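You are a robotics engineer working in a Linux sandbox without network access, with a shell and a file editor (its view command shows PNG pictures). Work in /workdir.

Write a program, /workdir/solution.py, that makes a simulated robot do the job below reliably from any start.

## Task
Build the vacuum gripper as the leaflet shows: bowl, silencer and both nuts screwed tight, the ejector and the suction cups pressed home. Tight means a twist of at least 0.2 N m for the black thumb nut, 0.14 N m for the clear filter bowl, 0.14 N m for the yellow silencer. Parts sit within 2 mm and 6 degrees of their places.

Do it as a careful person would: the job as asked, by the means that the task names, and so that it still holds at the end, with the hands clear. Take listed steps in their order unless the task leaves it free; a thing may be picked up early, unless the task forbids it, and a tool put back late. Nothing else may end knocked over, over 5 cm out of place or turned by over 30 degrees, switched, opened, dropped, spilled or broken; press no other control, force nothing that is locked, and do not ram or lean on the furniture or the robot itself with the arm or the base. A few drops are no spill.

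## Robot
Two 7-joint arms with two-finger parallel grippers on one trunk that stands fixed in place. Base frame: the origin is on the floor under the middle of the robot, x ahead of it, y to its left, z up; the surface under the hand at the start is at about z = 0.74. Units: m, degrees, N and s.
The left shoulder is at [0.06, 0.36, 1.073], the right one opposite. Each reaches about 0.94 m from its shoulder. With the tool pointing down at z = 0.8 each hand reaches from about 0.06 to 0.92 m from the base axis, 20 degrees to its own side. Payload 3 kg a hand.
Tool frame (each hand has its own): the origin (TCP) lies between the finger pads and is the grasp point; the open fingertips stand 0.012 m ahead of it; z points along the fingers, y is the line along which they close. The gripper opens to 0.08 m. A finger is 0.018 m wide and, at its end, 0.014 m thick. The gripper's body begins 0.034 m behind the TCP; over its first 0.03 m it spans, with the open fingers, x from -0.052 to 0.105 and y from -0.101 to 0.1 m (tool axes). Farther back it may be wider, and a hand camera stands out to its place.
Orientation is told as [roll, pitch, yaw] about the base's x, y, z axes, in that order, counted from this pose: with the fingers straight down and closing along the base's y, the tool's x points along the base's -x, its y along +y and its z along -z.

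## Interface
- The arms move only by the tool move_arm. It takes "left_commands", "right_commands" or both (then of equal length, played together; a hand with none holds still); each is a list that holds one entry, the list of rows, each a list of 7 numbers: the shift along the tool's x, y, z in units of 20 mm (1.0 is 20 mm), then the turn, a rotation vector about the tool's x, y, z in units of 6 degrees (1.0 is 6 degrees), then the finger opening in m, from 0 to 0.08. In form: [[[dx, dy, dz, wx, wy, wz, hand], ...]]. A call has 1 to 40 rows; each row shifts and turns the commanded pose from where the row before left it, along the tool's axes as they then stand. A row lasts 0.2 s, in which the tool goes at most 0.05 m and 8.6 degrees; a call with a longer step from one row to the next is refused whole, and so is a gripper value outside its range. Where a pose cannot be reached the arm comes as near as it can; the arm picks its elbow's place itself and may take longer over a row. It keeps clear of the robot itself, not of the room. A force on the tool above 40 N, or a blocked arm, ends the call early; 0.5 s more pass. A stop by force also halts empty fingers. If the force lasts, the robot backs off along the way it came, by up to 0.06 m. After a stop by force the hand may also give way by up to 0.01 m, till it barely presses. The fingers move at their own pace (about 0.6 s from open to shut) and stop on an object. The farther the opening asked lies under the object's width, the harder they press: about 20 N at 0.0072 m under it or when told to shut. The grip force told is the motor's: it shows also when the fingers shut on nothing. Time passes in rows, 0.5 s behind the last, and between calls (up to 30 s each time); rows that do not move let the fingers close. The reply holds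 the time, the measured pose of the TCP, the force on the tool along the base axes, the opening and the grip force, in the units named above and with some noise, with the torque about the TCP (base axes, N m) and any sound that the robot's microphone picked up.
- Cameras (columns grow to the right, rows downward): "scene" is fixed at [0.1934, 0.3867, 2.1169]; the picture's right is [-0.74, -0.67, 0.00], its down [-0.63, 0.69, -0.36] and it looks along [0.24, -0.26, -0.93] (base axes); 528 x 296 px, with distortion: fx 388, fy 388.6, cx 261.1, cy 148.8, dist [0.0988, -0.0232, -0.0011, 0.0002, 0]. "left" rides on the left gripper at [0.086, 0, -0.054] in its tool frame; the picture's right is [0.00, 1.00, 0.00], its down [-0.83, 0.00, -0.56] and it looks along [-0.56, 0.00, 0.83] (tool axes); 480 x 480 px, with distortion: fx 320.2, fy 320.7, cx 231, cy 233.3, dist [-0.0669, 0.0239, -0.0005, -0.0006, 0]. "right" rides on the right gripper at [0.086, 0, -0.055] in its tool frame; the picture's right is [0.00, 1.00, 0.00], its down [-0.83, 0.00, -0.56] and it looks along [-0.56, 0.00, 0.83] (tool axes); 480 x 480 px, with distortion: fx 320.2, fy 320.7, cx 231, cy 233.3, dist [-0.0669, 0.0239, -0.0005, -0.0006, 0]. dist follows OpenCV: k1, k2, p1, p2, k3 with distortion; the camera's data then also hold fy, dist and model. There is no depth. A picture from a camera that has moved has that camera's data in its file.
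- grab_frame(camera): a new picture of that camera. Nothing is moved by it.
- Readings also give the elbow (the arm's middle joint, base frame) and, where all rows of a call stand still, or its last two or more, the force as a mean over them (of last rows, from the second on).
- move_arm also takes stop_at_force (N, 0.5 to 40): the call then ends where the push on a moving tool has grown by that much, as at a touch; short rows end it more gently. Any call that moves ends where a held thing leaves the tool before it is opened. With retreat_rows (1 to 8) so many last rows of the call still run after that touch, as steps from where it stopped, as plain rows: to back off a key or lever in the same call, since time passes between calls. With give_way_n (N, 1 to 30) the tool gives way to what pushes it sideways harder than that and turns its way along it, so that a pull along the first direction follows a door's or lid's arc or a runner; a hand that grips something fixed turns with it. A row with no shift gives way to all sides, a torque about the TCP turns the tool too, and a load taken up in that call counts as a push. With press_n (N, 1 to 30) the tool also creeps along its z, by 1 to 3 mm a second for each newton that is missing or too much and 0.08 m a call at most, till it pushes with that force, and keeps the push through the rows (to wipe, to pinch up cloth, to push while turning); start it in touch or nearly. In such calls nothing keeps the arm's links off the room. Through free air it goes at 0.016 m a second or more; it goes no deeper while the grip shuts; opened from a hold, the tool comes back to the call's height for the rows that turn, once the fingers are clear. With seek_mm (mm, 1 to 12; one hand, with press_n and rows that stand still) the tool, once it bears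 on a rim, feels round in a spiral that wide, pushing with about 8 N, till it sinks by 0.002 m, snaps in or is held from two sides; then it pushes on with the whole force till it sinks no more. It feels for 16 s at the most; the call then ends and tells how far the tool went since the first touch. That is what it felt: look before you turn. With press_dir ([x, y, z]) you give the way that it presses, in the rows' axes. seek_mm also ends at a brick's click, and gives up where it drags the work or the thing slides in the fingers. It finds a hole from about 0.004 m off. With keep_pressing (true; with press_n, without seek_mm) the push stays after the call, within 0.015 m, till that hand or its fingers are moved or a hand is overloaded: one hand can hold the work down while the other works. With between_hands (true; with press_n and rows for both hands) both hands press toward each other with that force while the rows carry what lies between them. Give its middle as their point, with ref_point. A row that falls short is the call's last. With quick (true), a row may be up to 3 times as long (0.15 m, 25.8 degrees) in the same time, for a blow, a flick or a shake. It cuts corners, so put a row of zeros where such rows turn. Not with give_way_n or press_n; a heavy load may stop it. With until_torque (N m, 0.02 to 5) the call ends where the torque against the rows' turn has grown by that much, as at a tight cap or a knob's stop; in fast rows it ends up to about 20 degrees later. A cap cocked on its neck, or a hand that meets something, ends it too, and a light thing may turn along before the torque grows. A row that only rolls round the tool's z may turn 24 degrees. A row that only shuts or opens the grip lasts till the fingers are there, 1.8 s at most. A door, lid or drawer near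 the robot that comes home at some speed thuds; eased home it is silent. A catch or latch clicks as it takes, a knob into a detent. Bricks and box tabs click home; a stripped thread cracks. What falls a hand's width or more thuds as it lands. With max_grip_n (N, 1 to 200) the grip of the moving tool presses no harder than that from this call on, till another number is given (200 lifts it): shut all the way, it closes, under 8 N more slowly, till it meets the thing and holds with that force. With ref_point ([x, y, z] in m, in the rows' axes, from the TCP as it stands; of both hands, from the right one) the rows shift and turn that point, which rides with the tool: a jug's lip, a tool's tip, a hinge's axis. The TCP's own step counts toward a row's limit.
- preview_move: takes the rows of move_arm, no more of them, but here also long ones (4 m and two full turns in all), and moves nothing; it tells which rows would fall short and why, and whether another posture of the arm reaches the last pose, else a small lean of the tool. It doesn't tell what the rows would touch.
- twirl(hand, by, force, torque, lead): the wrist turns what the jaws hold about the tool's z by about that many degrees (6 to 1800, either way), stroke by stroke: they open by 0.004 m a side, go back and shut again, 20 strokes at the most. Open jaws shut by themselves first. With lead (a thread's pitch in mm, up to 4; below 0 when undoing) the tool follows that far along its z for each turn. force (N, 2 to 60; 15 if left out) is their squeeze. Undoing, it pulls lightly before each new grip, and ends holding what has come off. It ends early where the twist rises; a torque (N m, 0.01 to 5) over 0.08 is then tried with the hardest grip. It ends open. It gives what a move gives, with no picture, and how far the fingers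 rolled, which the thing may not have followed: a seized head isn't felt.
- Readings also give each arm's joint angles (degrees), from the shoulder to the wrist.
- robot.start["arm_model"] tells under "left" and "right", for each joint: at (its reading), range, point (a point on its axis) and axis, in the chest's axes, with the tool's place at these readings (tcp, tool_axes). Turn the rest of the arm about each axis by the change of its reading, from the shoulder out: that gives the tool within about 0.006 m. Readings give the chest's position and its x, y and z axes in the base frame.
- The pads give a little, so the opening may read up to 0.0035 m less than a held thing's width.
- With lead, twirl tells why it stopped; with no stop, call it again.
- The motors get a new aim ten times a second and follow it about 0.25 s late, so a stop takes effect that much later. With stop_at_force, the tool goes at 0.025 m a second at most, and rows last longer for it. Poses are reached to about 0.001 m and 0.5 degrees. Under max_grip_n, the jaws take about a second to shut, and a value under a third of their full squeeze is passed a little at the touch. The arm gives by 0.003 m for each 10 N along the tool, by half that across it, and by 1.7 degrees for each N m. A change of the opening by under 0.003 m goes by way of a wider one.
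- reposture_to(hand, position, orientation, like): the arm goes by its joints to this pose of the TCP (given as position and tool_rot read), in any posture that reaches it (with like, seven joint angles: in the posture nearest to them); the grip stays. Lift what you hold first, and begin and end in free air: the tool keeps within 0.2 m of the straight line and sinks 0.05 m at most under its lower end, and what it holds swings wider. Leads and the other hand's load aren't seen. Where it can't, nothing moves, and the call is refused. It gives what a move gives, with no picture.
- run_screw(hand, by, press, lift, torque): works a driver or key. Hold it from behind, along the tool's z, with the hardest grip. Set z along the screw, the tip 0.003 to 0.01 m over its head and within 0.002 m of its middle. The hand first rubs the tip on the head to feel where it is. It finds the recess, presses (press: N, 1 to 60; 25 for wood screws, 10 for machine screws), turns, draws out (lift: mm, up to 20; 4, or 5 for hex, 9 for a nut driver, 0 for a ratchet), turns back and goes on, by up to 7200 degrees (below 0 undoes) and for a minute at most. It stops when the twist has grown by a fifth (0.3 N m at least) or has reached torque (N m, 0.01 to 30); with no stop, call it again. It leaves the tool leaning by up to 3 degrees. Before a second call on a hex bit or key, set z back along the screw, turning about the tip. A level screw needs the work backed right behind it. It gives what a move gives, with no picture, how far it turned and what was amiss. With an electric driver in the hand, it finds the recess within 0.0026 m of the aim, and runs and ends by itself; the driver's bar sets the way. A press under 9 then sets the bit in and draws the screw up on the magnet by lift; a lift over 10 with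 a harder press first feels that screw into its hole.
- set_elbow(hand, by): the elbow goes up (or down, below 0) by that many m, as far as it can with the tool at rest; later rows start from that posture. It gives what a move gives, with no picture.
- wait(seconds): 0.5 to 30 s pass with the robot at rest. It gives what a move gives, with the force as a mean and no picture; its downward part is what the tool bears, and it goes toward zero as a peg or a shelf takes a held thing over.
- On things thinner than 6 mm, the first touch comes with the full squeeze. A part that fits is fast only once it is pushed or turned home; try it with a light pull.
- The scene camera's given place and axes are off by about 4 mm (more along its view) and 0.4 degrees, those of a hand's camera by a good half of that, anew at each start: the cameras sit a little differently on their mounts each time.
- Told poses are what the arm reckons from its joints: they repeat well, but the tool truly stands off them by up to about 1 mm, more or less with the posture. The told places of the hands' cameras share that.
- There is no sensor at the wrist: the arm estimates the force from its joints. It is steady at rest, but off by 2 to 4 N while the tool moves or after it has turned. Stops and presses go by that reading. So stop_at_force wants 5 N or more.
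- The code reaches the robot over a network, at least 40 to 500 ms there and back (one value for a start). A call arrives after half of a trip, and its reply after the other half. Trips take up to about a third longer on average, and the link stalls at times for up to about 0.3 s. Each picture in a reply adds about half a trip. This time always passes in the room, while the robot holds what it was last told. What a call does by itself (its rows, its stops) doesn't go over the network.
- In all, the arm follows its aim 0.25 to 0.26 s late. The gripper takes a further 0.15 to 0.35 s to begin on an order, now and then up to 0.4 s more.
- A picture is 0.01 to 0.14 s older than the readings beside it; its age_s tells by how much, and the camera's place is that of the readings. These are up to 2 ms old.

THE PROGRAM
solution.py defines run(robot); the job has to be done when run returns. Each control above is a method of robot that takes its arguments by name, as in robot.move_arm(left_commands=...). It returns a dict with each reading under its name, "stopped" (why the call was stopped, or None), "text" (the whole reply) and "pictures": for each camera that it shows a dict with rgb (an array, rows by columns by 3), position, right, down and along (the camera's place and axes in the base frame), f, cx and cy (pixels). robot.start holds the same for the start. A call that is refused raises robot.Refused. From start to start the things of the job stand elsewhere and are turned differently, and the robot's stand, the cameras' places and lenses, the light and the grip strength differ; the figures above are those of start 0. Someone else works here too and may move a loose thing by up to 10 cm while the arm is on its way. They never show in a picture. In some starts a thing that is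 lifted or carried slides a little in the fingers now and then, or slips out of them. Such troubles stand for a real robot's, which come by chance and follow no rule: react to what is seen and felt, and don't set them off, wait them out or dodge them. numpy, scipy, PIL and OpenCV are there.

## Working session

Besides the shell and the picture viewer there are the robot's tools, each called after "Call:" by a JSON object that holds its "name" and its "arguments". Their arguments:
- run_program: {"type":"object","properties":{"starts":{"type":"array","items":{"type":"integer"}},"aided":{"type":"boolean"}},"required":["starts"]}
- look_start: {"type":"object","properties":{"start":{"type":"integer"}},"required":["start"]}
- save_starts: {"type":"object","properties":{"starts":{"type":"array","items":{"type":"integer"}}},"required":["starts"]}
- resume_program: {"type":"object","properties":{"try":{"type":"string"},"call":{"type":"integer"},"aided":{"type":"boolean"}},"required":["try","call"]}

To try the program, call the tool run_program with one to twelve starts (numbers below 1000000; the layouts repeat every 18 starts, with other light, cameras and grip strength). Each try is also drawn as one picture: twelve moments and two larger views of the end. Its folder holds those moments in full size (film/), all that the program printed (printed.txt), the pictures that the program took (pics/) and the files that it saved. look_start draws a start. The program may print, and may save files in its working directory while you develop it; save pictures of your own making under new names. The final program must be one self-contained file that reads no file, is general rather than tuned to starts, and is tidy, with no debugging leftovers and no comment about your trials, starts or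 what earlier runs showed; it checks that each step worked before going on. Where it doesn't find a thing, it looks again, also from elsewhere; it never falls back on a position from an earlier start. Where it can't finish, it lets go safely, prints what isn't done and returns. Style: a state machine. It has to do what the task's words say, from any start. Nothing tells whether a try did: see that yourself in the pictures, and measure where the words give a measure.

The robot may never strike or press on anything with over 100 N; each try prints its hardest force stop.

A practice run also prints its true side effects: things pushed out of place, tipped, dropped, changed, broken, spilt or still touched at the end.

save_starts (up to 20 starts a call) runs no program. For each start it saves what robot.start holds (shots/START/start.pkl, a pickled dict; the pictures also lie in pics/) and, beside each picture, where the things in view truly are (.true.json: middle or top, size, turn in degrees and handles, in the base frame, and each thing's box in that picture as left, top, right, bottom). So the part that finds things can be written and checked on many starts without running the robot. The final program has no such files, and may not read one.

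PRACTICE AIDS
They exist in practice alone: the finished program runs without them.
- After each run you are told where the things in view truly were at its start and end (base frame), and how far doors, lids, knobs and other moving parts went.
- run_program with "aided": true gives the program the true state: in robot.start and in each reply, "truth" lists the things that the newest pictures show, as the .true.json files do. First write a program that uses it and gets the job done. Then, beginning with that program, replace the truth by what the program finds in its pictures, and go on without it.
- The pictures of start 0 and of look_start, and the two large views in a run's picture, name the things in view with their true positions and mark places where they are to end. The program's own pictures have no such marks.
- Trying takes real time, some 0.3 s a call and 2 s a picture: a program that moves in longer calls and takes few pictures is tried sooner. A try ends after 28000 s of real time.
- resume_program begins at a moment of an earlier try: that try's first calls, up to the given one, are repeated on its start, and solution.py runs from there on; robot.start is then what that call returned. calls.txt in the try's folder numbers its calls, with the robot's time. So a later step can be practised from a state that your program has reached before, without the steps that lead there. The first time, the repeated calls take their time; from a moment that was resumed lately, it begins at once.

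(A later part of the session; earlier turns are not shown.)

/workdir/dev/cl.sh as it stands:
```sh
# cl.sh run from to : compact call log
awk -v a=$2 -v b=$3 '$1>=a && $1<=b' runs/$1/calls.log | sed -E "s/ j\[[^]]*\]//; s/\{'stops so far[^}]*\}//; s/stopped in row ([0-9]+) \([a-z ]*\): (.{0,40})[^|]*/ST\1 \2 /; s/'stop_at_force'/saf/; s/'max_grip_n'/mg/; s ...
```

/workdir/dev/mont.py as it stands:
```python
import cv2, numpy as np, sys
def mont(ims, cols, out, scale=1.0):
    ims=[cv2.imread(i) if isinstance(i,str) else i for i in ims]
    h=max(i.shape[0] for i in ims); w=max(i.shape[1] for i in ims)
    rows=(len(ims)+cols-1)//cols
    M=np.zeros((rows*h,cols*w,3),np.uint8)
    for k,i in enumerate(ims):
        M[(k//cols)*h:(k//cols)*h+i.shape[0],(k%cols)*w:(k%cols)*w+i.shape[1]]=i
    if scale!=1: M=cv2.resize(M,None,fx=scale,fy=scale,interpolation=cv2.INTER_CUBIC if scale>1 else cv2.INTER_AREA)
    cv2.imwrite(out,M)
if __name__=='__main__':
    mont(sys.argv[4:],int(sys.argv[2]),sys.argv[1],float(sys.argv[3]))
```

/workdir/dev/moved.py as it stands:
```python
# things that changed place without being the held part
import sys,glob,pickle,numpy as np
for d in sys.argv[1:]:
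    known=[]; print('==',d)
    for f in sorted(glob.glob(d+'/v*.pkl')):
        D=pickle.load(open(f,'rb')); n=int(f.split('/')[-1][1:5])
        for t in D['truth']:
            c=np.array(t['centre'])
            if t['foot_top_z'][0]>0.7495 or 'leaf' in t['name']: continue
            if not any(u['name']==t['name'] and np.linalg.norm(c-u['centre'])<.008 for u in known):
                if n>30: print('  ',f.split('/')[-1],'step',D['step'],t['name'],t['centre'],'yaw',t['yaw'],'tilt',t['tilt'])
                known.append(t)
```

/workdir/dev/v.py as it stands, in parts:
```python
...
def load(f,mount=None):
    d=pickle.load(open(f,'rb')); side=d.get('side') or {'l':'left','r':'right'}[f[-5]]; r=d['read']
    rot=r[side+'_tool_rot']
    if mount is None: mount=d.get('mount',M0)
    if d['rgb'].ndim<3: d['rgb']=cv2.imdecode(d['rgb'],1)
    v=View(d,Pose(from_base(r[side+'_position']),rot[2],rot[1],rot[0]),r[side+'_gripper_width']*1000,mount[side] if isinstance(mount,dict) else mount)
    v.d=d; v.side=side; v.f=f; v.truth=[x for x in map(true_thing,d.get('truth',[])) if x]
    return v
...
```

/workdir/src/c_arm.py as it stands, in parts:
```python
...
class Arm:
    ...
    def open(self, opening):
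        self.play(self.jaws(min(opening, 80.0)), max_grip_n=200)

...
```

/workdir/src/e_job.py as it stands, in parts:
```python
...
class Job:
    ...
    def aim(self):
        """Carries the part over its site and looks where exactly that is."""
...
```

Call:
{"name": "run_program", "arguments": {"starts": [58,59,60,61], "aided": true}}

```text
start 58: the program ran to its end; ended at 1617 s after 895 calls; force stops 0; side effects: none; picture: runs/021_start58/film.png
truly, at the start (base frame, m): silver gripper body middle [0.412, 0.127, 0.766], turned 117.0 degrees; red cross bar middle [0.589, 0.103, 0.753], turned -85.0 degrees; red cross bar middle [0.676, 0.46, 0.753], turned -114.0 degrees; white filter element middle [0.74, 0.006, 0.764], turned 48.0 degrees; black thumb nut middle [0.593, 0.215, 0.748], turned 107.0 degrees; black thumb nut middle [0.765, 0.153, 0.748], turned 15.0 degrees; blue suction cup middle [0.584, 0.036, 0.752], turned 138.0 degrees; blue suction cup middle [0.736, -0.155, 0.752], turned 1.0 degrees; blue suction cup middle [0.504, -0.278, 0.752], turned -53.0 degrees; blue suction cup middle [0.636, 0.03, 0.752], turned -94.0 degrees; red ejector cartridge middle [0.676, -0.016, 0.764], turned -138.0 degrees; clear filter bowl middle [0.633, 0.279, 0.758], turned -126.0 degrees; yellow silencer middle [0.595, -0.194, 0.763], turned -57.0 degrees; leaflet middle [0.909, 0.145, 0.873], turned -92.0 degrees; black cartridge stand middle [0.555, -0.06, 0.749], turned -90.0 degrees
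truly, at the end (base frame, m): silver gripper body middle [0.441, 0.061, 0.766], turned 99.0 degrees; red cross bar middle [0.429, 0.136, 0.783], turned -81.0 degrees; red cross bar middle [0.453, -0.015, 0.783], turned -81.0 degrees; black thumb nut middle [0.453, -0.014, 0.788], turned 118.0 degrees; black thumb nut middle [0.43, 0.136, 0.788], turned -66.0 degrees; blue suction cup middle [0.371, 0.127, 0.799], turned 63.0 degrees; blue suction cup middle [0.395, -0.024, 0.799], turned 19.0 degrees; blue suction cup middle [0.51, -0.005, 0.799], turned 9.0 degrees; blue suction cup middle [0.486, 0.145, 0.799], turned -136.0 degrees; clear filter bowl middle [0.445, 0.037, 0.788], turned -157.0 degrees; yellow silencer middle [0.438, 0.084, 0.793], turned -26.0 degrees

start 59: the program ran to its end; ended at 1772 s after 963 calls; force stops 0; side effects: none; picture: runs/021_start59/film.png
truly, at the start (base frame, m): silver gripper body middle [0.825, 0.224, 0.766], turned -136.0 degrees; red cross bar middle [0.613, 0.342, 0.753], turned -52.0 degrees; red cross bar middle [0.673, 0.162, 0.753], turned -9.0 degrees; white filter element middle [0.653, -0.169, 0.764], turned -18.0 degrees; black thumb nut middle [0.779, 0.455, 0.748], turned -117.0 degrees; black thumb nut middle [0.732, 0.406, 0.748], turned -99.0 degrees; blue suction cup middle [0.616, -0.053, 0.752], turned -147.0 degrees; blue suction cup middle [0.74, -0.185, 0.752], turned 107.0 degrees; blue suction cup middle [0.575, -0.133, 0.752], turned 11.0 degrees; blue suction cup middle [0.783, -0.257, 0.752], turned -154.0 degrees; red ejector cartridge middle [0.894, -0.266, 0.764], turned -91.0 degrees; clear filter bowl middle [0.731, -0.026, 0.758], turned -92.0 degrees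; yellow silencer middle [0.819, -0.004, 0.763], turned 27.0 degrees; black cartridge stand middle [0.705, -0.11, 0.749], turned -90.0 degrees
truly, at the end (base frame, m): silver gripper body middle [0.485, 0.071, 0.766], turned -93.0 degrees; red cross bar middle [0.482, -0.005, 0.783], turned -92.0 degrees; red cross bar middle [0.488, 0.147, 0.783], turned 87.0 degrees; black thumb nut middle [0.481, -0.005, 0.788], turned -160.0 degrees; black thumb nut middle [0.488, 0.147, 0.788], turned -166.0 degrees; blue suction cup middle [0.546, 0.144, 0.799], turned -172.0 degrees; blue suction cup middle [0.424, -0.003, 0.799], turned 119.0 degrees; blue suction cup middle [0.43, 0.15, 0.799], turned -49.0 degrees; blue suction cup middle [0.54, -0.007, 0.799], turned -111.0 degrees; clear filter bowl middle [0.486, 0.095, 0.788], turned -78.0 degrees; yellow silencer middle [0.483, 0.047, 0.793], turned 69.0 degrees

start 60: the program ran to its end; ended at 1842 s after 950 calls; force stops 2, the hardest at 40 N; side effects: none; picture: runs/021_start60/film.png
truly, at the start (base frame, m): silver gripper body middle [0.608, 0.142, 0.766], turned 91.0 degrees; red cross bar middle [0.549, 0.342, 0.753], turned -74.0 degrees; red cross bar middle [0.697, 0.38, 0.753], turned 33.0 degrees; white filter element middle [0.514, -0.194, 0.764], turned -9.0 degrees; black thumb nut middle [0.48, 0.446, 0.748], turned 178.0 degrees; black thumb nut middle [0.69, 0.145, 0.748], turned -26.0 degrees; blue suction cup middle [0.611, -0.238, 0.752], turned -162.0 degrees; blue suction cup middle [0.699, -0.003, 0.752], turned -120.0 degrees; blue suction cup middle [0.466, 0.103, 0.752], turned 162.0 degrees; blue suction cup middle [0.437, -0.007, 0.752],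 turned -157.0 degrees; red ejector cartridge middle [0.734, 0.252, 0.764], turned 115.0 degrees; clear filter bowl middle [0.651, -0.137, 0.758], turned -150.0 degrees; yellow silencer middle [0.688, -0.267, 0.763], turned 119.0 degrees; leaflet middle [0.884, 0.033, 0.873], turned -85.0 degrees; black cartridge stand middle [0.555, -0.06, 0.749], turned -90.0 degrees
truly, at the end (base frame, m): silver gripper body middle [0.316, 0.026, 0.766], turned 77.0 degrees; red cross bar middle [0.333, 0.1, 0.783], turned -103.0 degrees; red cross bar middle [0.299, -0.048, 0.783], turned 77.0 degrees; white filter element middle [0.311, 0.002, 0.776], turned 11.0 degrees; black thumb nut middle [0.298, -0.048, 0.788], turned 8.0 degrees; black thumb nut middle [0.333, 0.1, 0.788], turned -105.0 degrees; blue suction cup middle [0.355, -0.061, 0.799], turned -122.0 degrees; blue suction cup middle [0.389, 0.087, 0.799], turned -4.0 degrees; blue suction cup middle [0.277, 0.113, 0.799], turned 53.0 degrees; clear filter bowl middle [0.31, 0.003, 0.788], turned -136.0 degrees; yellow silencer middle [0.321, 0.049, 0.793], turned 152.0 degrees

start 61: the program ran to its end; ended at 1945 s after 954 calls; force stops 0; side effects: none; picture: runs/021_start61/film.png
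truly, at the start (base frame, m): silver gripper body middle [0.635, 0.188, 0.766], turned -98.0 degrees; red cross bar middle [0.449, 0.382, 0.753], turned -101.0 degrees; red cross bar middle [0.745, 0.448, 0.753], turned 39.0 degrees; white filter element middle [0.535, 0.302, 0.764], turned 48.0 degrees; black thumb nut middle [0.618, 0.399, 0.748], turned 54.0 degrees; black thumb nut middle [0.552, 0.444, 0.748], turned -167.0 degrees; blue suction cup middle [0.525, 0.162, 0.752], turned -47.0 degrees; blue suction cup middle [0.813, 0.155, 0.752], turned -160.0 degrees; blue suction cup middle [0.799, -0.031, 0.752], turned 91.0 degrees; blue suction cup middle [0.628, -0.069, 0.752], turned -92.0 degrees; red ejector cartridge middle [0.716, 0.323, 0.764], turned 28.0 degrees; clear filter bowl middle [0.502, 0.258, 0.758], turned -44.0 degrees; yellow silencer middle [0.789, 0.213, 0.763], turned 73.0 degrees; black cartridge stand middle [0.605, -0.01, 0.749], turned -90.0 degrees
truly, at the end (base frame, m): silver gripper body middle [0.44, 0.014, 0.766], turned -81.0 degrees; red cross bar middle [0.429, 0.089, 0.783], turned 99.0 degrees; red cross bar middle [0.452, -0.061, 0.783], turned -80.0 degrees; black thumb nut middle [0.452, -0.061, 0.788], turned 29.0 degrees; black thumb nut middle [0.428, 0.089, 0.788], turned 126.0 degrees; blue suction cup middle [0.371, 0.08, 0.799], turned -35.0 degrees; blue suction cup middle [0.509, -0.051, 0.799], turned 166.0 degrees; blue suction cup middle [0.486, 0.099, 0.799], turned 24.0 degrees; clear filter bowl middle [0.436, 0.038, 0.788], turned -66.0 degrees; yellow silencer middle [0.444, -0.01, 0.793], turned 42.0 degrees
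```

```bash
cd /workdir; python dev/ev.py runs/021* | cut -c1-220; python dev/moved.py runs/021*; grep -E "^ *[0-9]+ +[0-9.]+ (steady|run_down|tighten|check|surv|calib)" runs/021_start60/printed.txt | cut -c1-150
```

```text
== runs/021_start58
           spot The suction cup is not home yet
    432  890.8  Setback in insert: the suction cup does not go on
           spot The suction cup is not home yet
    483  973.7  Setback in insert: the suction cup does not go on
    492  978.6  SKIPPED suction cup
    532 1055.3  Setback in insert: the suction cup does not go on
           spot The suction cup is not home yet
    608 1179.3  Setback in insert: the suction cup does not go on
    617 1183.9  SKIPPED suction cup
           spot The suction cup is not home yet
    681 1291.3  Setback in insert: the suction cup does not go on
           spot The suction cup is not home yet
    731 1375.4  Setback in insert: the suction cup does not go on
    740 1380.0  SKIPPED suction cup
           spot The suction cup is not home yet
    800 1484.3  Setback in insert: the suction cup does not go on
           spot The suction cup is not home yet
    851 1565.3  Setback in insert: the suction cup does not go on
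    860 1569.2  SKIPPED suction cup
    863 1611.3  The vacuum gripper is built.
   wiggles 35.9/1.0 55.4/1.0 55.4/2.0 52.2/1.0 52.4/2.0 52.4/3.0 52.1/1.0 52.0/2.0 52.0/3.0 56.2/1.0 56.2/2.0 56.4/3.0 54.5/1.0 52.1/1.0 51.9/2.0 52.0/3.0 53.3/1.0 52.6/1.0 52.1/2.0 51.9/3.0 52.6/1.0 52.0/2.0 52.0/3.0 52
   checks 12.3 30.5 12.2 30.4 30.5 30.6 40.2 40.3 52.2 52.2 52.1 52.2 52.1 52.2 52.3
   INHAND 434 875.8 insert move r n4 w28>28 [ 0.5  0.3 -0.3] tilt 7 > 3 foot 55
   INHAND 435 878.2 insert move r n11 w28>28 [ 0.7 -0.5 -0. ] tilt 3 > 0 foot 47
   INHAND 485 958.6 insert move r n4 w28>28 [ 0.9  0.8 -0.4] tilt 7 > 3 foot 55
   INHAND 486 961.1 insert move r n11 w28>28 [0.6 0.1 0.7] tilt 3 > 0 foot 47
   INHAND 610 1164.3 insert move r n4 w29>29 [0.9 0.7 0. ] tilt 7 > 3 foot 55
   INHAND 611 1166.7 insert move r n11 w29>29 [ 0.4 -0.4 -0.2] tilt 3 > 0 foot 47
   INHAND 683 1276.5 insert move l n4 w28>28 [1.3 0.7 0.1] tilt 7 > 3 foot 54
   INHAND 684 1278.9 insert move l n11 w28>28 [-0.  -0.9  0.2] tilt 3 > 0 foot 48
   INHAND 733 1360.5 insert move l n4 w28>28 [ 0.9  0.4 -0.1] tilt 7 > 3 foot 54
   INHAND 734 1362.8 insert move l n11 w28>28 [ 0.7 -0.7 -0.1] tilt 3 > 0 foot 48
   INHAND 802 1469.5 insert move r n4 w28>28 [ 0.5 -0.8  0.1] tilt 9 > 5 foot 55
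   INHAND 803 1471.9 insert move r n11 w28>28 [ 1.1 -0.3 -1. ] tilt 5 > 0 foot 47
   INHAND 853 1550.4 insert move r n4 w28>28 [-0.3  0.4 -0.2] tilt 8 > 5 foot 54
   INHAND 854 1552.9 insert move r n11 w28>28 [ 1.6 -0.3  0.5] tilt 5 > 0 foot 47
== runs/021_start59
    249  509.8     NOTE 257 512.6 aim {'heard': 'thud'}
    256  512.6  Setback in aim: stopped in row 12 (left hand): the held thing left the tool; the commanded pose is now the measured one
    286  572.2     NOTE 293 575.6 aim {'heard': 'thud'}
    292  575.6  Setback in aim: stopped in row 14 (left hand): the held thing left the tool; the commanded pose is now the measured one
           spot The suction cup is not home yet
    509 1039.0  Setback in insert: the suction cup touched too early
           spot The suction cup is not home yet
    553 1125.0  Setback in insert: the suction cup does not go on
    562 1129.9  SKIPPED suction cup
           spot The suction cup is not home yet
    626 1240.9  Setback in insert: the suction cup does not go on
           spot The suction cup is not home yet
    677 1327.6  Setback in insert: the suction cup does not go on
    686 1332.6  SKIPPED suction cup
           spot The suction cup is not home yet
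    747 1440.6  Setback in insert: the suction cup does not go on
           spot The suction cup is not home yet
    797 1522.3  Setback in insert: the suction cup does not go on
    806 1526.9  SKIPPED suction cup
           spot The suction cup is not home yet
    868 1634.0  Setback in insert: the suction cup does not go on
           spot The suction cup is not home yet
    919 1719.4  Setback in insert: the suction cup does not go on
    928 1723.8  SKIPPED suction cup
    932 1766.1  The vacuum gripper is built.
   wiggles 37.9/1.0 37.9/2.0 37.3/1.0 38.1/1.0 38.2/2.0 51.4/1.0 56.5/1.0 56.4/2.0 52.7/1.0 52.5/2.0 52.5/3.0 56.4/1.0 52.6/1.0 52.3/2.0 52.4/3.0 51.7/1.0 51.7/2.0 51.7/3.0 53.5/1.0 51.6/1.0 51.9/2.0 51.9/3.0 51.8/1.0 51
   checks 12.4 30.4 12.1 30.5 30.7 30.5 40.4 40.4 51.9 51.9 52.1 52.2 52.1 52.1 52.1 52.0
   INHAND 236 474.1 aim move l n21 w20>20 [-0.5  0.9 -3. ] tilt 0 > 4 foot 84
   INHAND 240 482.0 insert move l n21 w20>20 [0.2 0.1 1.8] tilt 4 > 0 foot 30
   INHAND 257 512.6 aim move l n19 w20>0 [ 39.4 -19.3 -94.8] tilt 0 > 0 foot 30
   INHAND 293 575.6 aim move l n34 w20>0 [ 32.7 -78.  -93.9] tilt 0 > 0 foot 30
   INHAND 331 638.5 aim move l n18 w20>20 [ 0.6  0.1 -3. ] tilt 0 > 5 foot 83
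   INHAND 335 646.2 insert move l n20 w20>20 [0.2 0.3 1.8] tilt 4 > 0 foot 30
   INHAND 555 1109.6 insert move r n4 w28>28 [ 1.2 -0.2 -0.4] tilt 9 > 4 foot 54
   INHAND 556 1112.1 insert move r n11 w28>28 [0.8 0.5 0.6] tilt 4 > 0 foot 47
   INHAND 628 1226.1 insert move l n4 w28>28 [ 0.8  0.3 -0.1] tilt 7 > 3 foot 54
   INHAND 629 1228.2 insert move l n11 w28>28 [ 1.4  0.2 -0.4] tilt 3 > 0 foot 47
   INHAND 679 1312.3 insert move l n4 w28>28 [ 1.4 -0.5 -0.2] tilt 7 > 3 foot 55
   INHAND 680 1314.8 insert move l n11 w28>28 [ 0.9  0.5 -0.3] tilt 3 > 0 foot 47
   INHAND 749 1425.7 insert move r n4 w28>28 [ 0.8  0.  -0.2] tilt 7 > 3 foot 55
   INHAND 750 1428.0 insert move r n11 w28>28 [0.3 0.6 0.1] tilt 3 > 0 foot 47
   INHAND 799 1507.5 insert move r n4 w28>28 [ 0.4 -0.4  0.3] tilt 7 > 3 foot 54
   INHAND 800 1509.9 insert move r n11 w28>28 [ 0.6  0.2 -0.3] tilt 3 > 0 foot 47
   INHAND 870 1618.6 insert move r n4 w28>28 [ 0.6  0.3 -0.2] tilt 6 > 3 foot 53
   INHAND 871 1620.9 insert move r n11 w28>28 [ 0.1  0.5 -0.1] tilt 3 > 0 foot 47
   INHAND 921 1704.5 insert move r n4 w28>28 [0.  0.1 0.8] tilt 7 > 3 foot 54
   INHAND 922 1706.8 insert move r n11 w28>28 [ 0.8  0.2 -0.1] tilt 3 > 0 foot 48
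== runs/021_start60
    300  681.3  Setback in tighten: stopped in row 7 (right hand): the force on the tool passed its limit at 40 N (the readings are from after the stop); the commande
           spot The thumb nut is not home yet
           spot The suction cup is not home yet
    493 1060.0  Setback in insert: the suction cup does not go on
           spot The suction cup is not home yet
    543 1149.5  Setback in insert: the suction cup does not go on
    552 1154.7  SKIPPED suction cup
           spot The suction cup is not home yet
    622 1281.7  Setback in insert: the suction cup does not go on
           spot The suction cup is not home yet
    671 1372.2  Setback in insert: the suction cup does not go on
    680 1376.8  SKIPPED suction cup
           spot The suction cup is not home yet
    739 1492.8  Setback in insert: the suction cup does not go on
           spot The suction cup is not home yet
    790 1585.0  Setback in insert: the suction cup does not go on
    799 1590.6  SKIPPED suction cup
           spot The suction cup is not home yet
    860 1693.4  Setback in insert: the suction cup touched too early
           spot The suction cup is not home yet
    903 1782.1  Setback in insert: the suction cup does not go on
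    912 1787.5  SKIPPED suction cup
    916 1833.8  The vacuum gripper is built.
   wiggles 38.0/1.0 37.9/1.0 55.0/1.0 52.0/1.0 52.2/2.0 51.9/3.0 52.4/1.0 52.3/2.0 52.3/3.0 55.0/1.0 54.9/2.0 51.8/1.0 53.6/1.0 53.3/2.0 53.7/3.0 53.5/1.0 53.4/2.0 52.9/3.0 54.3/1.0 53.0/1.0 52.9/2.0 52.5/3.0 52.7/1.0 52
   checks 12.2 30.7 12.6 31.0 30.8 31.1 40.5 40.2 40.7 52.2 52.1 52.4 52.4 52.0 51.9 52.0 52.0
   INHAND 495 1044.3 insert move r n4 w29>29 [0.1 0.2 0.7] tilt 7 > 3 foot 54
   INHAND 496 1046.8 insert move r n11 w29>28 [ 0.6  0.1 -0.7] tilt 3 > 0 foot 47
   INHAND 545 1134.0 insert move r n4 w29>29 [ 0.8 -0.2 -0.2] tilt 7 > 3 foot 55
   INHAND 546 1136.4 insert move r n11 w29>28 [0.7 0.9 0.5] tilt 3 > 0 foot 48
   INHAND 592 1218.6 aim move l n18 w26>25 [-0.1  1.   1.3] tilt 2 > 9 foot 91
   INHAND 624 1266.1 insert move l n4 w29>29 [ 1.3 -0.2  0.6] tilt 9 > 5 foot 54
   INHAND 625 1268.7 insert move l n11 w29>29 [ 0.7  0.3 -0.3] tilt 5 > 0 foot 48
   INHAND 673 1356.5 insert move l n4 w29>29 [ 0.3 -0.6  0. ] tilt 9 > 5 foot 55
   INHAND 674 1359.0 insert move l n11 w29>29 [0.8 0.  0.5] tilt 5 > 0 foot 48
   INHAND 741 1477.1 insert move r n4 w29>29 [ 1.6 -0.4 -0.4] tilt 8 > 3 foot 54
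   INHAND 742 1479.7 insert move r n11 w29>29 [ 0.3  0.6 -0.5] tilt 3 > 0 foot 47
   INHAND 792 1569.3 insert move r n4 w29>29 [ 0.9 -0.2  0.3] tilt 8 > 4 foot 55
   INHAND 793 1571.8 insert move r n11 w29>29 [ 1.  -0.3 -1.2] tilt 4 > 0 foot 47
   INHAND 905 1766.6 insert move r n4 w28>28 [ 0.7 -0.5 -0.5] tilt 6 > 3 foot 55
   INHAND 906 1769.0 insert move r n11 w28>29 [-0.2 -0.6 -1. ] tilt 3 > 0 foot 47
== runs/021_start61
           spot The suction cup is not home yet
    442 1004.0  Setback in insert: the suction cup does not go on
           spot The suction cup is not home yet
    491 1095.8  Setback in insert: the suction cup does not go on
    500 1101.2  SKIPPED suction cup
           spot The suction cup is not home yet
    563 1226.6  Setback in insert: the suction cup does not go on
           spot The suction cup is not home yet
    614 1323.2  Setback in insert: the suction cup does not go on
    623 1328.6  SKIPPED suction cup
    662 1416.2  Setback in insert: the suction cup does not go on
    712 1519.4  Setback in insert: the suction cup does not go on
           spot The suction cup is not home yet
    787 1662.7  Setback in insert: the suction cup does not go on
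    796 1668.0  SKIPPED suction cup
           spot The suction cup is not home yet
    856 1787.6  Setback in insert: the suction cup does not go on
           spot The suction cup is not home yet
    907 1881.6  Setback in insert: the suction cup does not go on
    916 1886.9  SKIPPED suction cup
    920 1936.5  The vacuum gripper is built.
   wiggles 37.8/1.0 37.8/2.0 37.9/1.0 38.0/2.0 51.6/1.0 52.5/1.0 52.1/2.0 51.8/3.0 52.9/1.0 52.9/2.0 52.7/3.0 55.7/1.0 54.5/2.0 52.9/1.0 52.7/2.0 52.8/3.0 52.5/1.0 52.4/2.0 52.7/3.0 56.1/1.0 56.1/2.0 56.1/3.0 55.5/1.0 55
   checks 12.7 30.5 12.2 31.2 30.8 30.8 40.4 40.9 52.0 52.2 52.4 52.4 52.1 52.5 52.3
   INHAND 270 574.3 insert move l n20 w20>20 [1.5 0.8 5.8] tilt 0 > 8 foot 23
   INHAND 444 988.0 insert move l n4 w28>28 [ 0.8 -0.5 -0.9] tilt 7 > 3 foot 55
   INHAND 445 990.5 insert move l n11 w28>28 [1.  0.8 0.7] tilt 3 > 0 foot 48
   INHAND 493 1079.8 insert move l n4 w28>28 [0.7 0.5 0.2] tilt 6 > 3 foot 54
   INHAND 494 1082.3 insert move l n11 w28>28 [ 1.2 -0.5 -0.7] tilt 3 > 0 foot 47
   INHAND 565 1210.0 insert move r n4 w28>28 [ 0.4 -0.   0.7] tilt 8 > 5 foot 54
   INHAND 566 1212.8 insert move r n11 w28>28 [ 1.1  0.5 -0.8] tilt 5 > 0 foot 47
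   INHAND 616 1306.7 insert move r n4 w28>28 [1.3 0.8 0.5] tilt 7 > 3 foot 54
   INHAND 617 1309.4 insert move r n11 w28>28 [ 0.5  0.  -0.4] tilt 3 > 0 foot 47
   INHAND 789 1646.3 insert move l n4 w28>28 [-0.   0.1  0.5] tilt 8 > 5 foot 56
   INHAND 790 1649.1 insert move l n11 w28>28 [ 0.9  0.9 -0.9] tilt 5 > 0 foot 47
   INHAND 858 1771.4 insert move r n4 w28>28 [ 0.1  0.2 -0.3] tilt 6 > 3 foot 54
   INHAND 859 1774.1 insert move r n11 w28>28 [0.6 0.8 0.3] tilt 3 > 0 foot 47
   INHAND 909 1865.6 insert move r n4 w28>28 [ 0.9  0.5 -0.3] tilt 6 > 3 foot 54
   INHAND 910 1868.0 insert move r n11 w28>28 [ 0.6 -0.3 -0.6] tilt 3 > 0 foot 47
== runs/021_start58
   v0040_calibrate_cameras.pkl step 0 silver gripper body [0.432, 0.071, 0.766] yaw 90.0 tilt 0
   v0600_check.pkl step 9 silver gripper body [0.428, 0.064, 0.766] yaw 90.0 tilt 0
   v0746_survey.pkl step 11 silver gripper body [0.437, 0.059, 0.766] yaw 95.0 tilt 0
== runs/021_start59
   v0039_calibrate_cameras.pkl step 0 silver gripper body [0.501, 0.073, 0.766] yaw -90.0 tilt 0
   v0263_survey.pkl step 5 red cross bar [0.588, 0.284, 0.753] yaw -75.0 tilt 0
   v0299_survey.pkl step 5 red cross bar [0.559, 0.252, 0.753] yaw -110.0 tilt 0
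   v0519_survey.pkl step 8 silver gripper body [0.487, 0.074, 0.766] yaw -92.0 tilt 0
== runs/021_start60
   v0039_calibrate_cameras.pkl step 0 silver gripper body [0.33, 0.02, 0.766] yaw 90.0 tilt 0
   v0614_check.pkl step 9 silver gripper body [0.322, 0.019, 0.766] yaw 86.0 tilt 0
   v0870_survey.pkl step 11 silver gripper body [0.316, 0.027, 0.766] yaw 78.0 tilt 0
== runs/021_start61
   v0039_calibrate_cameras.pkl step 0 silver gripper body [0.45, 0.021, 0.766] yaw -90.0 tilt 0
   v0304_steady.pkl step 6 silver gripper body [0.443, 0.017, 0.766] yaw -93.0 tilt 0
   0   43.1 survey     element  l foot None w80.0 cpu1.9 | part-tcp[ 238.1 -297.5 -304.5] foot 0 yaw 91 tilt 0 body[608. 142.] 91
  37   96.9 calibrate_ element  l foot None w56.1 cpu0.5 | part-tcp[ 143.9 -634.4 -306.1] foot 0 yaw -9 tilt 0 body[330.  20.] 90
  64  134.4 check      bowl     r foot 12.2 w6.3 cpu0.1 
  87  191.8 steady     bowl     r foot 34.3 w25.6 cpu0.2 | part-tcp[  0.2   2.  -12.7] foot 35 yaw -123 tilt 0 body[327.  20.] 89
  99  223.1 run_down   bowl     r foot 30.5 w25.8 cpu0.1 | part-tcp[  0.9   0.7 -12.9] foot 31 yaw 103 tilt 0 body[327.  19.] 89
 102  264.8 tighten    bowl     r foot 30 w35.5 cpu0.1 | part-tcp[ -0.7  -0.2 -62. ] foot 30 yaw -125 tilt 0 body[327.  20.] 87
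 130  280.3 check      ejector  r foot 30.7 w13.4 cpu0.1 
 159  326.3 check      silencer l foot 12.6 w6.1 cpu0.1 
 182  378.6 steady     silencer l foot 34.6 w25.4 cpu0.2 | part-tcp[ -0.5  -0.1 -18. ] foot 35 yaw 163 tilt 0 body[324.  20.] 88
 192  412.5 run_down   silencer l foot 30.4 w25.4 cpu0.1 | part-tcp[  0.2   0.  -18.1] foot 31 yaw -62 tilt 0 body[324.  20.] 89
 196  448.2 tighten    silencer l foot 30 w35.5 cpu0.1 | part-tcp[  1.   -0.2 -57. ] foot 30 yaw 162 tilt 0 body[326.  20.] 86
 220  463.4 check      bar      l foot 31.0 w13.4 cpu0.1 
 243  509.5 check      bar      l foot 30.8 w9.2 cpu0.1 
 264  550.8 check      nut      l foot 31.1 w9.2 cpu0.1 
 284  595.2 steady     nut      r foot 46.0 w24.4 cpu0.2 | part-tcp[-0.2 -1.  -8.5] foot 46 yaw 59 tilt 0 body[326.  21.] 86
 294  661.4 run_down   nut      r foot 40.4 w23.9 cpu0.1 | part-tcp[-0.6 -0.6 -9.1] foot 40 yaw -166 tilt 0 body[326.  21.] 86
 300  681.3 tighten    nut      r foot 40 w23.7 cpu0.1 | part-tcp[ 0.5  0.6 -8.4] foot 40 yaw 26 tilt 0 body[325.  22.] 86
 316  737.4 survey     nut      r foot 40 w80.0 cpu0.8 | part-tcp[-209.5  230.3 -232.9] foot 40 yaw 26 tilt 0 body[325.  22.] 86
 343  748.8 check      nut      r foot 40.5 w12.0 cpu0.1 
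 349  770.7 steady     nut      r foot 40.5 w24.4 cpu0.2 | part-tcp[-0.2  0.4 -9.1] foot 40 yaw 26 tilt 0 body[325.  22.] 86
 361  770.7 run_down   nut      r foot 40.5 w24.4 cpu0.0 | part-tcp[-0.2  0.4 -9.1] foot 40 yaw 26 tilt 0 body[325.  22.] 86
 361  800.7 tighten    nut      r foot 40 w34.0 cpu0.1 | part-tcp[  0.4   1.  -61.9] foot 40 yaw 18 tilt 0 body[326.  22.] 86
 381  815.0 check      nut      r foot 40.2 w12.0 cpu0.1 
 404  865.6 steady     nut      l foot 45.4 w24.4 cpu0.2 | part-tcp[-0.4  0.6 -8.5] foot 46 yaw -61 tilt 0 body[326.  22.] 86
 416  922.3 run_down   nut      l foot 40.5 w24.4 cpu0.1 | part-tcp[ 0.1  0.5 -8.4] foot 41 yaw -41 tilt 0 body[326.  21.] 86
 421  974.5 tighten    nut      l foot 40 w33.4 cpu0.2 | part-tcp[ -0.1  -0.9 -62. ] foot 40 yaw -96 tilt 0 body[325.  21.] 86
 453  989.0 check      cup      l foot 40.7 w12.4 cpu0.1 
 483 1034.8 check      cup      r foot 52.2 w13.7 cpu0.1 
 506 1111.8 survey     cup      r foot 52.1 w80.0 cpu1.2 | part-tcp[-149.7  276.2 -222.2] foot 47 yaw -112 tilt 0 body[325.  20.] 87
 533 1124.6 check      cup      r foot 52.1 w14.3 cpu0.3 
 556 1199.7 survey     cup      r foot 52.3 w79.6 cpu1.1 | part-tcp[-194.7  251.1 -223.2] foot 47 yaw -111 tilt 0 body[324.  19.] 88
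 612 1256.7 check      cup      l foot 52.4 w14.3 cpu0.2 
 635 1332.5 survey     cup      l foot 53.6 w79.6 cpu1.2 | part-tcp[  67.1 -447.1 -318. ] foot 0 yaw -157 tilt 0 body[324.  18.] 85
 660 1347.3 check      cup      l foot 52.4 w13.4 cpu0.3 
 683 1421.6 survey     cup      l foot 53.4 w79.8 cpu1.1 | part-tcp[  67.6 -447.  -318.1] foot 0 yaw -157 tilt 0 body[324.  16.] 85
 729 1467.4 check      cup      r foot 52.0 w13.7 cpu0.1 
 752 1544.8 survey     cup      r foot 52.7 w79.4 cpu1.1 | part-tcp[-206.6  246.3 -222.6] foot 47 yaw -118 tilt 0 body[322.  19.] 81
 780 1559.8 check      cup      r foot 51.9 w14.3 cpu0.2 
 803 1637.4 survey     cup      r foot 52.4 w80.0 cpu1.2 | part-tcp[-168.   218.7 -222.8] foot 47 yaw -121 tilt 0 body[319.  21.] 79
 850 1683.6 check      cup      r foot 52.0 w13.4 cpu0.1 
 866 1744.5 survey     cup      r foot 60 w80.0 cpu1.1 | part-tcp[-172.8  277.3 -222.8] foot 47 yaw -122 tilt 0 body[316.  27.] 78
 893 1757.4 check      cup      r foot 52.0 w14.1 cpu0.2 
 916 1833.8 survey              r foot 54.6 w79.4 cpu1.0 
```

```bash
cd /workdir; cat > dev/ins.py <<'E'
# per insertion: compact trace of foot heights (true), tilt, wiggles, press forces
import sys,re
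kind=sys.argv[1]
for d in sys.argv[2:]:
    P=[l.split() for l in open(d+'/printed.txt') if re.match(r' *\d+ +[\d.]+ \w+',l)]
    C={int(l.split()[0]):l for l in open(d+'/calls.log')}
    for i,w in enumerate(P):
        if w[2]=='insert' and w[3]==kind and P[i-1][2]=='aim':
            end=int(P[i+2][0] if P[i+1][2]=='press' else P[i+1][0]); out=[]
            for n in range(int(w[0])+2,end+1):
                l=C[n]; m=re.search(r'at\[(.*?)\].*F\[(.*?)\].*part-tcp\[(.*?)\] foot (\S+) yaw \S+ tilt (\d+)',l)
                if not m: continue
                z=float(m[1].split()[2]); 
                out.append(('p%.0fN:'%float(m[2].split(',')[2]) if ' press ' in l else 'w' if 'stop_at' not in l else '')+'%.0f/%s'%(z,m[4])+('^'+m[5] if int(m[5])>1 else '')+('!' if 'stopped in' in l else '')+('*' if 'snap' in l else ''))
            print(d[-2:],w[0],w[4],' '.join(out))
E
python dev/ins.py cup runs/021*
```

```text
58 406 r 77/61 72/57! w72/57 72/57! w70/55 62/47* p9N:62/47 p14N:62/47 p15N:62/47 p21N:62/47 p24N:62/47 p-1N:62/47
58 532 r 80/61^7 75/55^7! w75/55^7 75/55^7! w75/55^7 75/55^7! w74/54^6 73/54^7!
58 584 r 76/60 71/54! w69/53 63/47!* p6N:63/47 p11N:63/47 p15N:63/47 p19N:63/47 p24N:63/47 p0N:63/47
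58 657 l 79/63^2 71/55^2! w69/53 62/47* p7N:62/47 p11N:62/47 p17N:62/47 p20N:62/47 p25N:62/47 p-1N:62/47
58 777 r 75/59 63/47!* p4N:63/47 p7N:63/47 p11N:63/47 p15N:63/47 p20N:63/47 p23N:63/47 p0N:63/47
59 482 r 74/59 72/57! w72/56 72/56! w70/55 62/47!* p6N:62/47 p10N:62/47 p12N:62/47 p16N:62/47 p19N:62/47 p23N:62/47 p2N:62/47
59 601 l 73/59 71/56! w70/55 62/47!* p4N:62/47 p9N:62/47 p13N:62/47 p18N:62/47 p22N:61/47 p25N:61/47 p-0N:61/47
59 723 r 77/61^2 70/54^2! w69/53^2 62/47* p7N:62/46^2 p13N:62/46^2 p18N:62/46^2 p21N:62/46^2 p26N:62/46^2 p2N:62/47
59 847 r 76/60^2 63/47* p14N:63/47 p11N:63/47 p13N:63/47 p25N:63/47 p2N:63/47
60 470 r 76/60^3 72/56^3! w70/54^3 62/46^2* p11N:62/46^2 p15N:62/46^2 p19N:62/46^2 p24N:62/46^2 p2N:62/47
60 593 l 77/60^9 71/54^9! w71/54^9 71/54^9! w69/52^9 68/51^9! w66/49^9 64/47^9! p4N:64/47^9 p7N:63/46^9 p11N:63/46^9 p15N:62/45^9 p20N:62/45^8 p23N:62/45^8 p1N:62/45^8
60 715 r 75/59 70/55! w69/53 63/47!* p5N:63/47 p8N:63/47 p14N:63/47 p19N:63/47 p23N:63/47 p0N:63/47
60 838 r 77/61 63/47* p7N:63/47 p11N:63/47 p16N:63/47 p20N:63/47 p23N:63/47 p-3N:63/47
61 421 l 78/61^2 63/47* p8N:63/47 p13N:63/47 p19N:63/47 p24N:63/47 p-0N:63/47
61 537 r 74/59^2 71/56^2! w70/55^2 70/55^2! w68/53^2 61/47* p8N:61/47 p12N:61/47 p15N:61/47 p20N:61/47 p23N:61/47 p-2N:61/47
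61 662 l 74/60 71/57! w71/56 71/56! w71/57 71/57! w71/57 71/57!
61 712 l 75/60 71/56! w71/56 71/56! w71/56 71/57! w71/56^2 70/56^3!
61 761 l 80/63 73/57! w71/55 71/55! w70/53 63/47* p10N:63/47 p12N:63/47 p16N:63/47 p20N:63/47 p23N:63/47 p0N:63/47
61 832 r 76/60^4 70/54^4! w68/52^4 62/46^3* p7N:62/46^3 p12N:61/46^2 p16N:61/47^2 p22N:61/47 p23N:61/47 p-1N:61/47
```

```bash
cd /workdir; sh dev/cl.sh 021_start61 658 672 190; grep -A3 -E "^ *(6[56][0-9]|7[01][0-9]|75[0-9]) .* (fetch)" runs/021_start61/printed.txt | cut -c1-140; python - <<'E'
exec(open('dev/v.py').read())
ims=[]
for f in sorted(glob.glob('runs/021_start61/v0[67]*aim.pkl')):
    v=load(f); print(f,[(t['name'][:9],t['centre'],t['yaw'],t['tilt']) for t in v.d['truth'] if 'bar' in t['name'] or 'body' in t['name']])
    ims.append(cv2.resize(v.d['rgb'][...,::-1],None,fx=1,fy=1))
mont(ims,3,'view/a.png')
E
```

```text
658 1388.1 fetch l n3 at[811.5 155.1 40.6] rot[0.0, 0.4, -13.1] F[-0.1, 3.8, -1.8] Tz0.24 w43.8 g0 | [ 1.5 -0.1 -28.6] foot 0 yaw -160 tilt 0 body[448. 23.] -92
659 1390.3 fetch l n7 {saf: 8} at[811.5 155.2 14.5] rot[-0.1, 0.4, -13.1] F[0.5, 1.0, 1.3] Tz-0.02 w43.8 g0 | [ 1.5 -0.2 -2.5] foot 0 yaw -160 tilt 0 body[448. 23.] -92
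660 1391.7 fetch l n1 {mg: 30} at[811.6 155.2 14.7] rot[-0.1, 0.4, -13.1] F[0.7, 1.0, 1.1] Tz-0.05 w25.3 g26 | [ 1.4 -0.2 -1.7] foot 0 yaw -160 tilt 1 body[448. 23.] -92
661 1397.1 aim l n23 at[382.1 -51.1 106.1] rot[0.1, 0.3, -1.4] F[0.9, -0.6, -1.6] Tz-0.01 w25.3 g26 | [ 0.9 0.1 -2.1] foot 92 yaw -148 tilt 1 body[448. 23.] -92
663 1398.9 insert l n2 at[382.8 -51.8 85.2] rot[0.0, 0.3, -1.3] F[-0.8, -0.6, -1.2] Tz-0.01 w25.3 g26 | [ 1.2 -0.2 -2.2] foot 71 yaw -148 tilt 1 body[448. 23.] -92
664 1400.4 insert l n4 {saf: 8} at[383. -51.3 74.5] rot[0.0, 0.3, -1.4] F[0.1, -0.1, -0.1] Tz0.0 w25.3 g26 | [ 1. 0.3 -1.5] foot 60 yaw -148 tilt 1 body[448. 23.] -92
665 1402.3 insert l n11 {saf: 8} at[382.7 -51.4 70.8] rot[0.1, 0.3, -1.3] F[-0.4, 0.2, 0.5] Tz-0.08 w25.3 g26 ST6 changed by as much | [ 1.3 0.4 -1.8] foot 57 yaw -148 tilt 1 body[448. 23.] 
666 1405.4 insert l n11 at[383.2 -51.9 70.7] rot[-0.1, 0.0, -1.4] F[1.2, -0.2, 4.1] Tz-0.07 w25.3 g27 | [ 0.8 -0.1 -1.7] foot 56 yaw -148 tilt 1 body[448. 23.] -92
667 1407.1 insert l n8 {saf: 8} at[383.2 -51.8 70.8] rot[0.0, 0.2, -1.4] F[0.0, 0.0, 1.1] Tz0.04 w25.3 g26 ST4 changed by as much | [ 0.8 -0.2 -1.8] foot 56 yaw -148 tilt 1 body[448. 23.] -9
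668 1410.1 insert l n11 at[383.9 -52.4 70.8] rot[-0.2, 0.1, -1.2] F[0.5, -0.4, 2.4] Tz0.02 w25.3 g26 | [ 1.1 0.4 -1.8] foot 57 yaw -148 tilt 1 body[448. 23.] -91
669 1411.7 insert l n8 {saf: 8} at[383.2 -51.7 70.8] rot[-0.3, 0.0, -1.2] F[0.5, 0.0, 0.5] Tz0.0 w25.3 g26 ST4 changed by as much | [ 0.8 -0.3 -1.8] foot 57 yaw -148 tilt 1 body[448. 23.] -9
670 1414.7 insert l n11 at[384.3 -51.6 70.9] rot[-0.2, 0.3, -1.2] F[3.0, -0.3, 6.0] Tz0.04 w25.3 g26 | [ 0.7 -0.4 -1.9] foot 57 yaw -148 tilt 1 body[448. 22.] -91
671 1416.2 insert l n8 {saf: 8} at[383.8 -51.5 70.9] rot[-0.1, 0.2, -1.2] F[0.0, 0.1, -0.5] Tz0.04 w25.3 g26 ST4 changed by as much | [ 1.2 -0.5 -1.9] foot 57 yaw -148 tilt 1 body[448. 22.] 
672 1421.2 recover l n21 at[811.9 155.2 30.5] rot[0.0, 0.3, -13.1] F[0.0, -0.6, 1.3] Tz-0.05 w25.3 g26 | [ 1.1 -0.2 -2.5] foot 16 yaw -160 tilt 1 body[448. 22.] -91
 654 1391.7 fetch      cup      l foot 52.6 w25.3 cpu0.2 | part-tcp[ 1.4 -0.2 -1.7] foot 0 yaw -160 tilt 1 body[448.  23.] -92
        spot body L0.73 z-0.1 err [-0.7 -0.2] 0
 660 1397.1 aim        cup      l foot 52.6 w25.3 cpu0.1 | part-tcp[ 0.9  0.1 -2.1] foot 92 yaw -148 tilt 1 body[448.  23.] -92
        wiggle 1.0 at foot 56.1 | part-tcp[ 1.3  0.4 -1.8] foot 57 yaw -148 tilt 1 body[448.  23.] -92
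--
 703 1495.0 fetch      cup      l foot 56.2 w25.6 cpu0.2 | part-tcp[ 0.8 -1.  -2.3] foot 1 yaw -159 tilt 1 body[448.  22.] -91
        spot body L0.73 z-0.3 err [-0.6  0.3] 0
 710 1500.4 aim        cup      l foot 56.2 w25.6 cpu0.1 | part-tcp[ 1.5  0.  -1.8] foot 92 yaw -135 tilt 1 body[448.  22.] -91
        wiggle 1.0 at foot 55.5 | part-tcp[ 1.4 -0.1 -1.8] foot 56 yaw -135 tilt 1 body[448.  22.] -91
--
 752 1596.8 fetch      cup      l foot 55.2 w25.6 cpu0.2 | part-tcp[-0.2 -0.3 -4.8] foot 1 yaw -160 tilt 1 body[448.  22.] -89
        spot body L0.69 z-0.3 err [-0.4 -0.5] 0
 759 1602.2 aim        cup      l foot 55.2 w25.6 cpu0.2 | part-tcp[ 0.  -0.3 -4.2] foot 95 yaw -168 tilt 1 body[448.  22.] -89
        wiggle 1.0 at foot 55.1 | part-tcp[-0.3 -0.3 -3.9] foot 57 yaw -168 tilt 1 body[448.  22.] -89
runs/021_start61/v0662_aim.pkl [('silver gr', [0.448, 0.023, 0.766], -92.0, 0), ('red cross', [0.451, 0.099, 0.783], 89.0, 0), ('red cross', [0.446, -0.053, 0.783], -91.0, 0)]
runs/021_start61/v0712_aim.pkl [('silver gr', [0.448, 0.022, 0.766], -91.0, 0), ('red cross', [0.449, 0.098, 0.783], 89.0, 0), ('red cross', [0.447, -0.054, 0.783], -90.0, 0)]
runs/021_start61/v0761_aim.pkl [('silver gr', [0.448, 0.022, 0.766], -89.0, 0), ('red cross', [0.448, 0.098, 0.783], 91.0, 0), ('red cross', [0.449, -0.054, 0.783], -89.0, 0)]
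```

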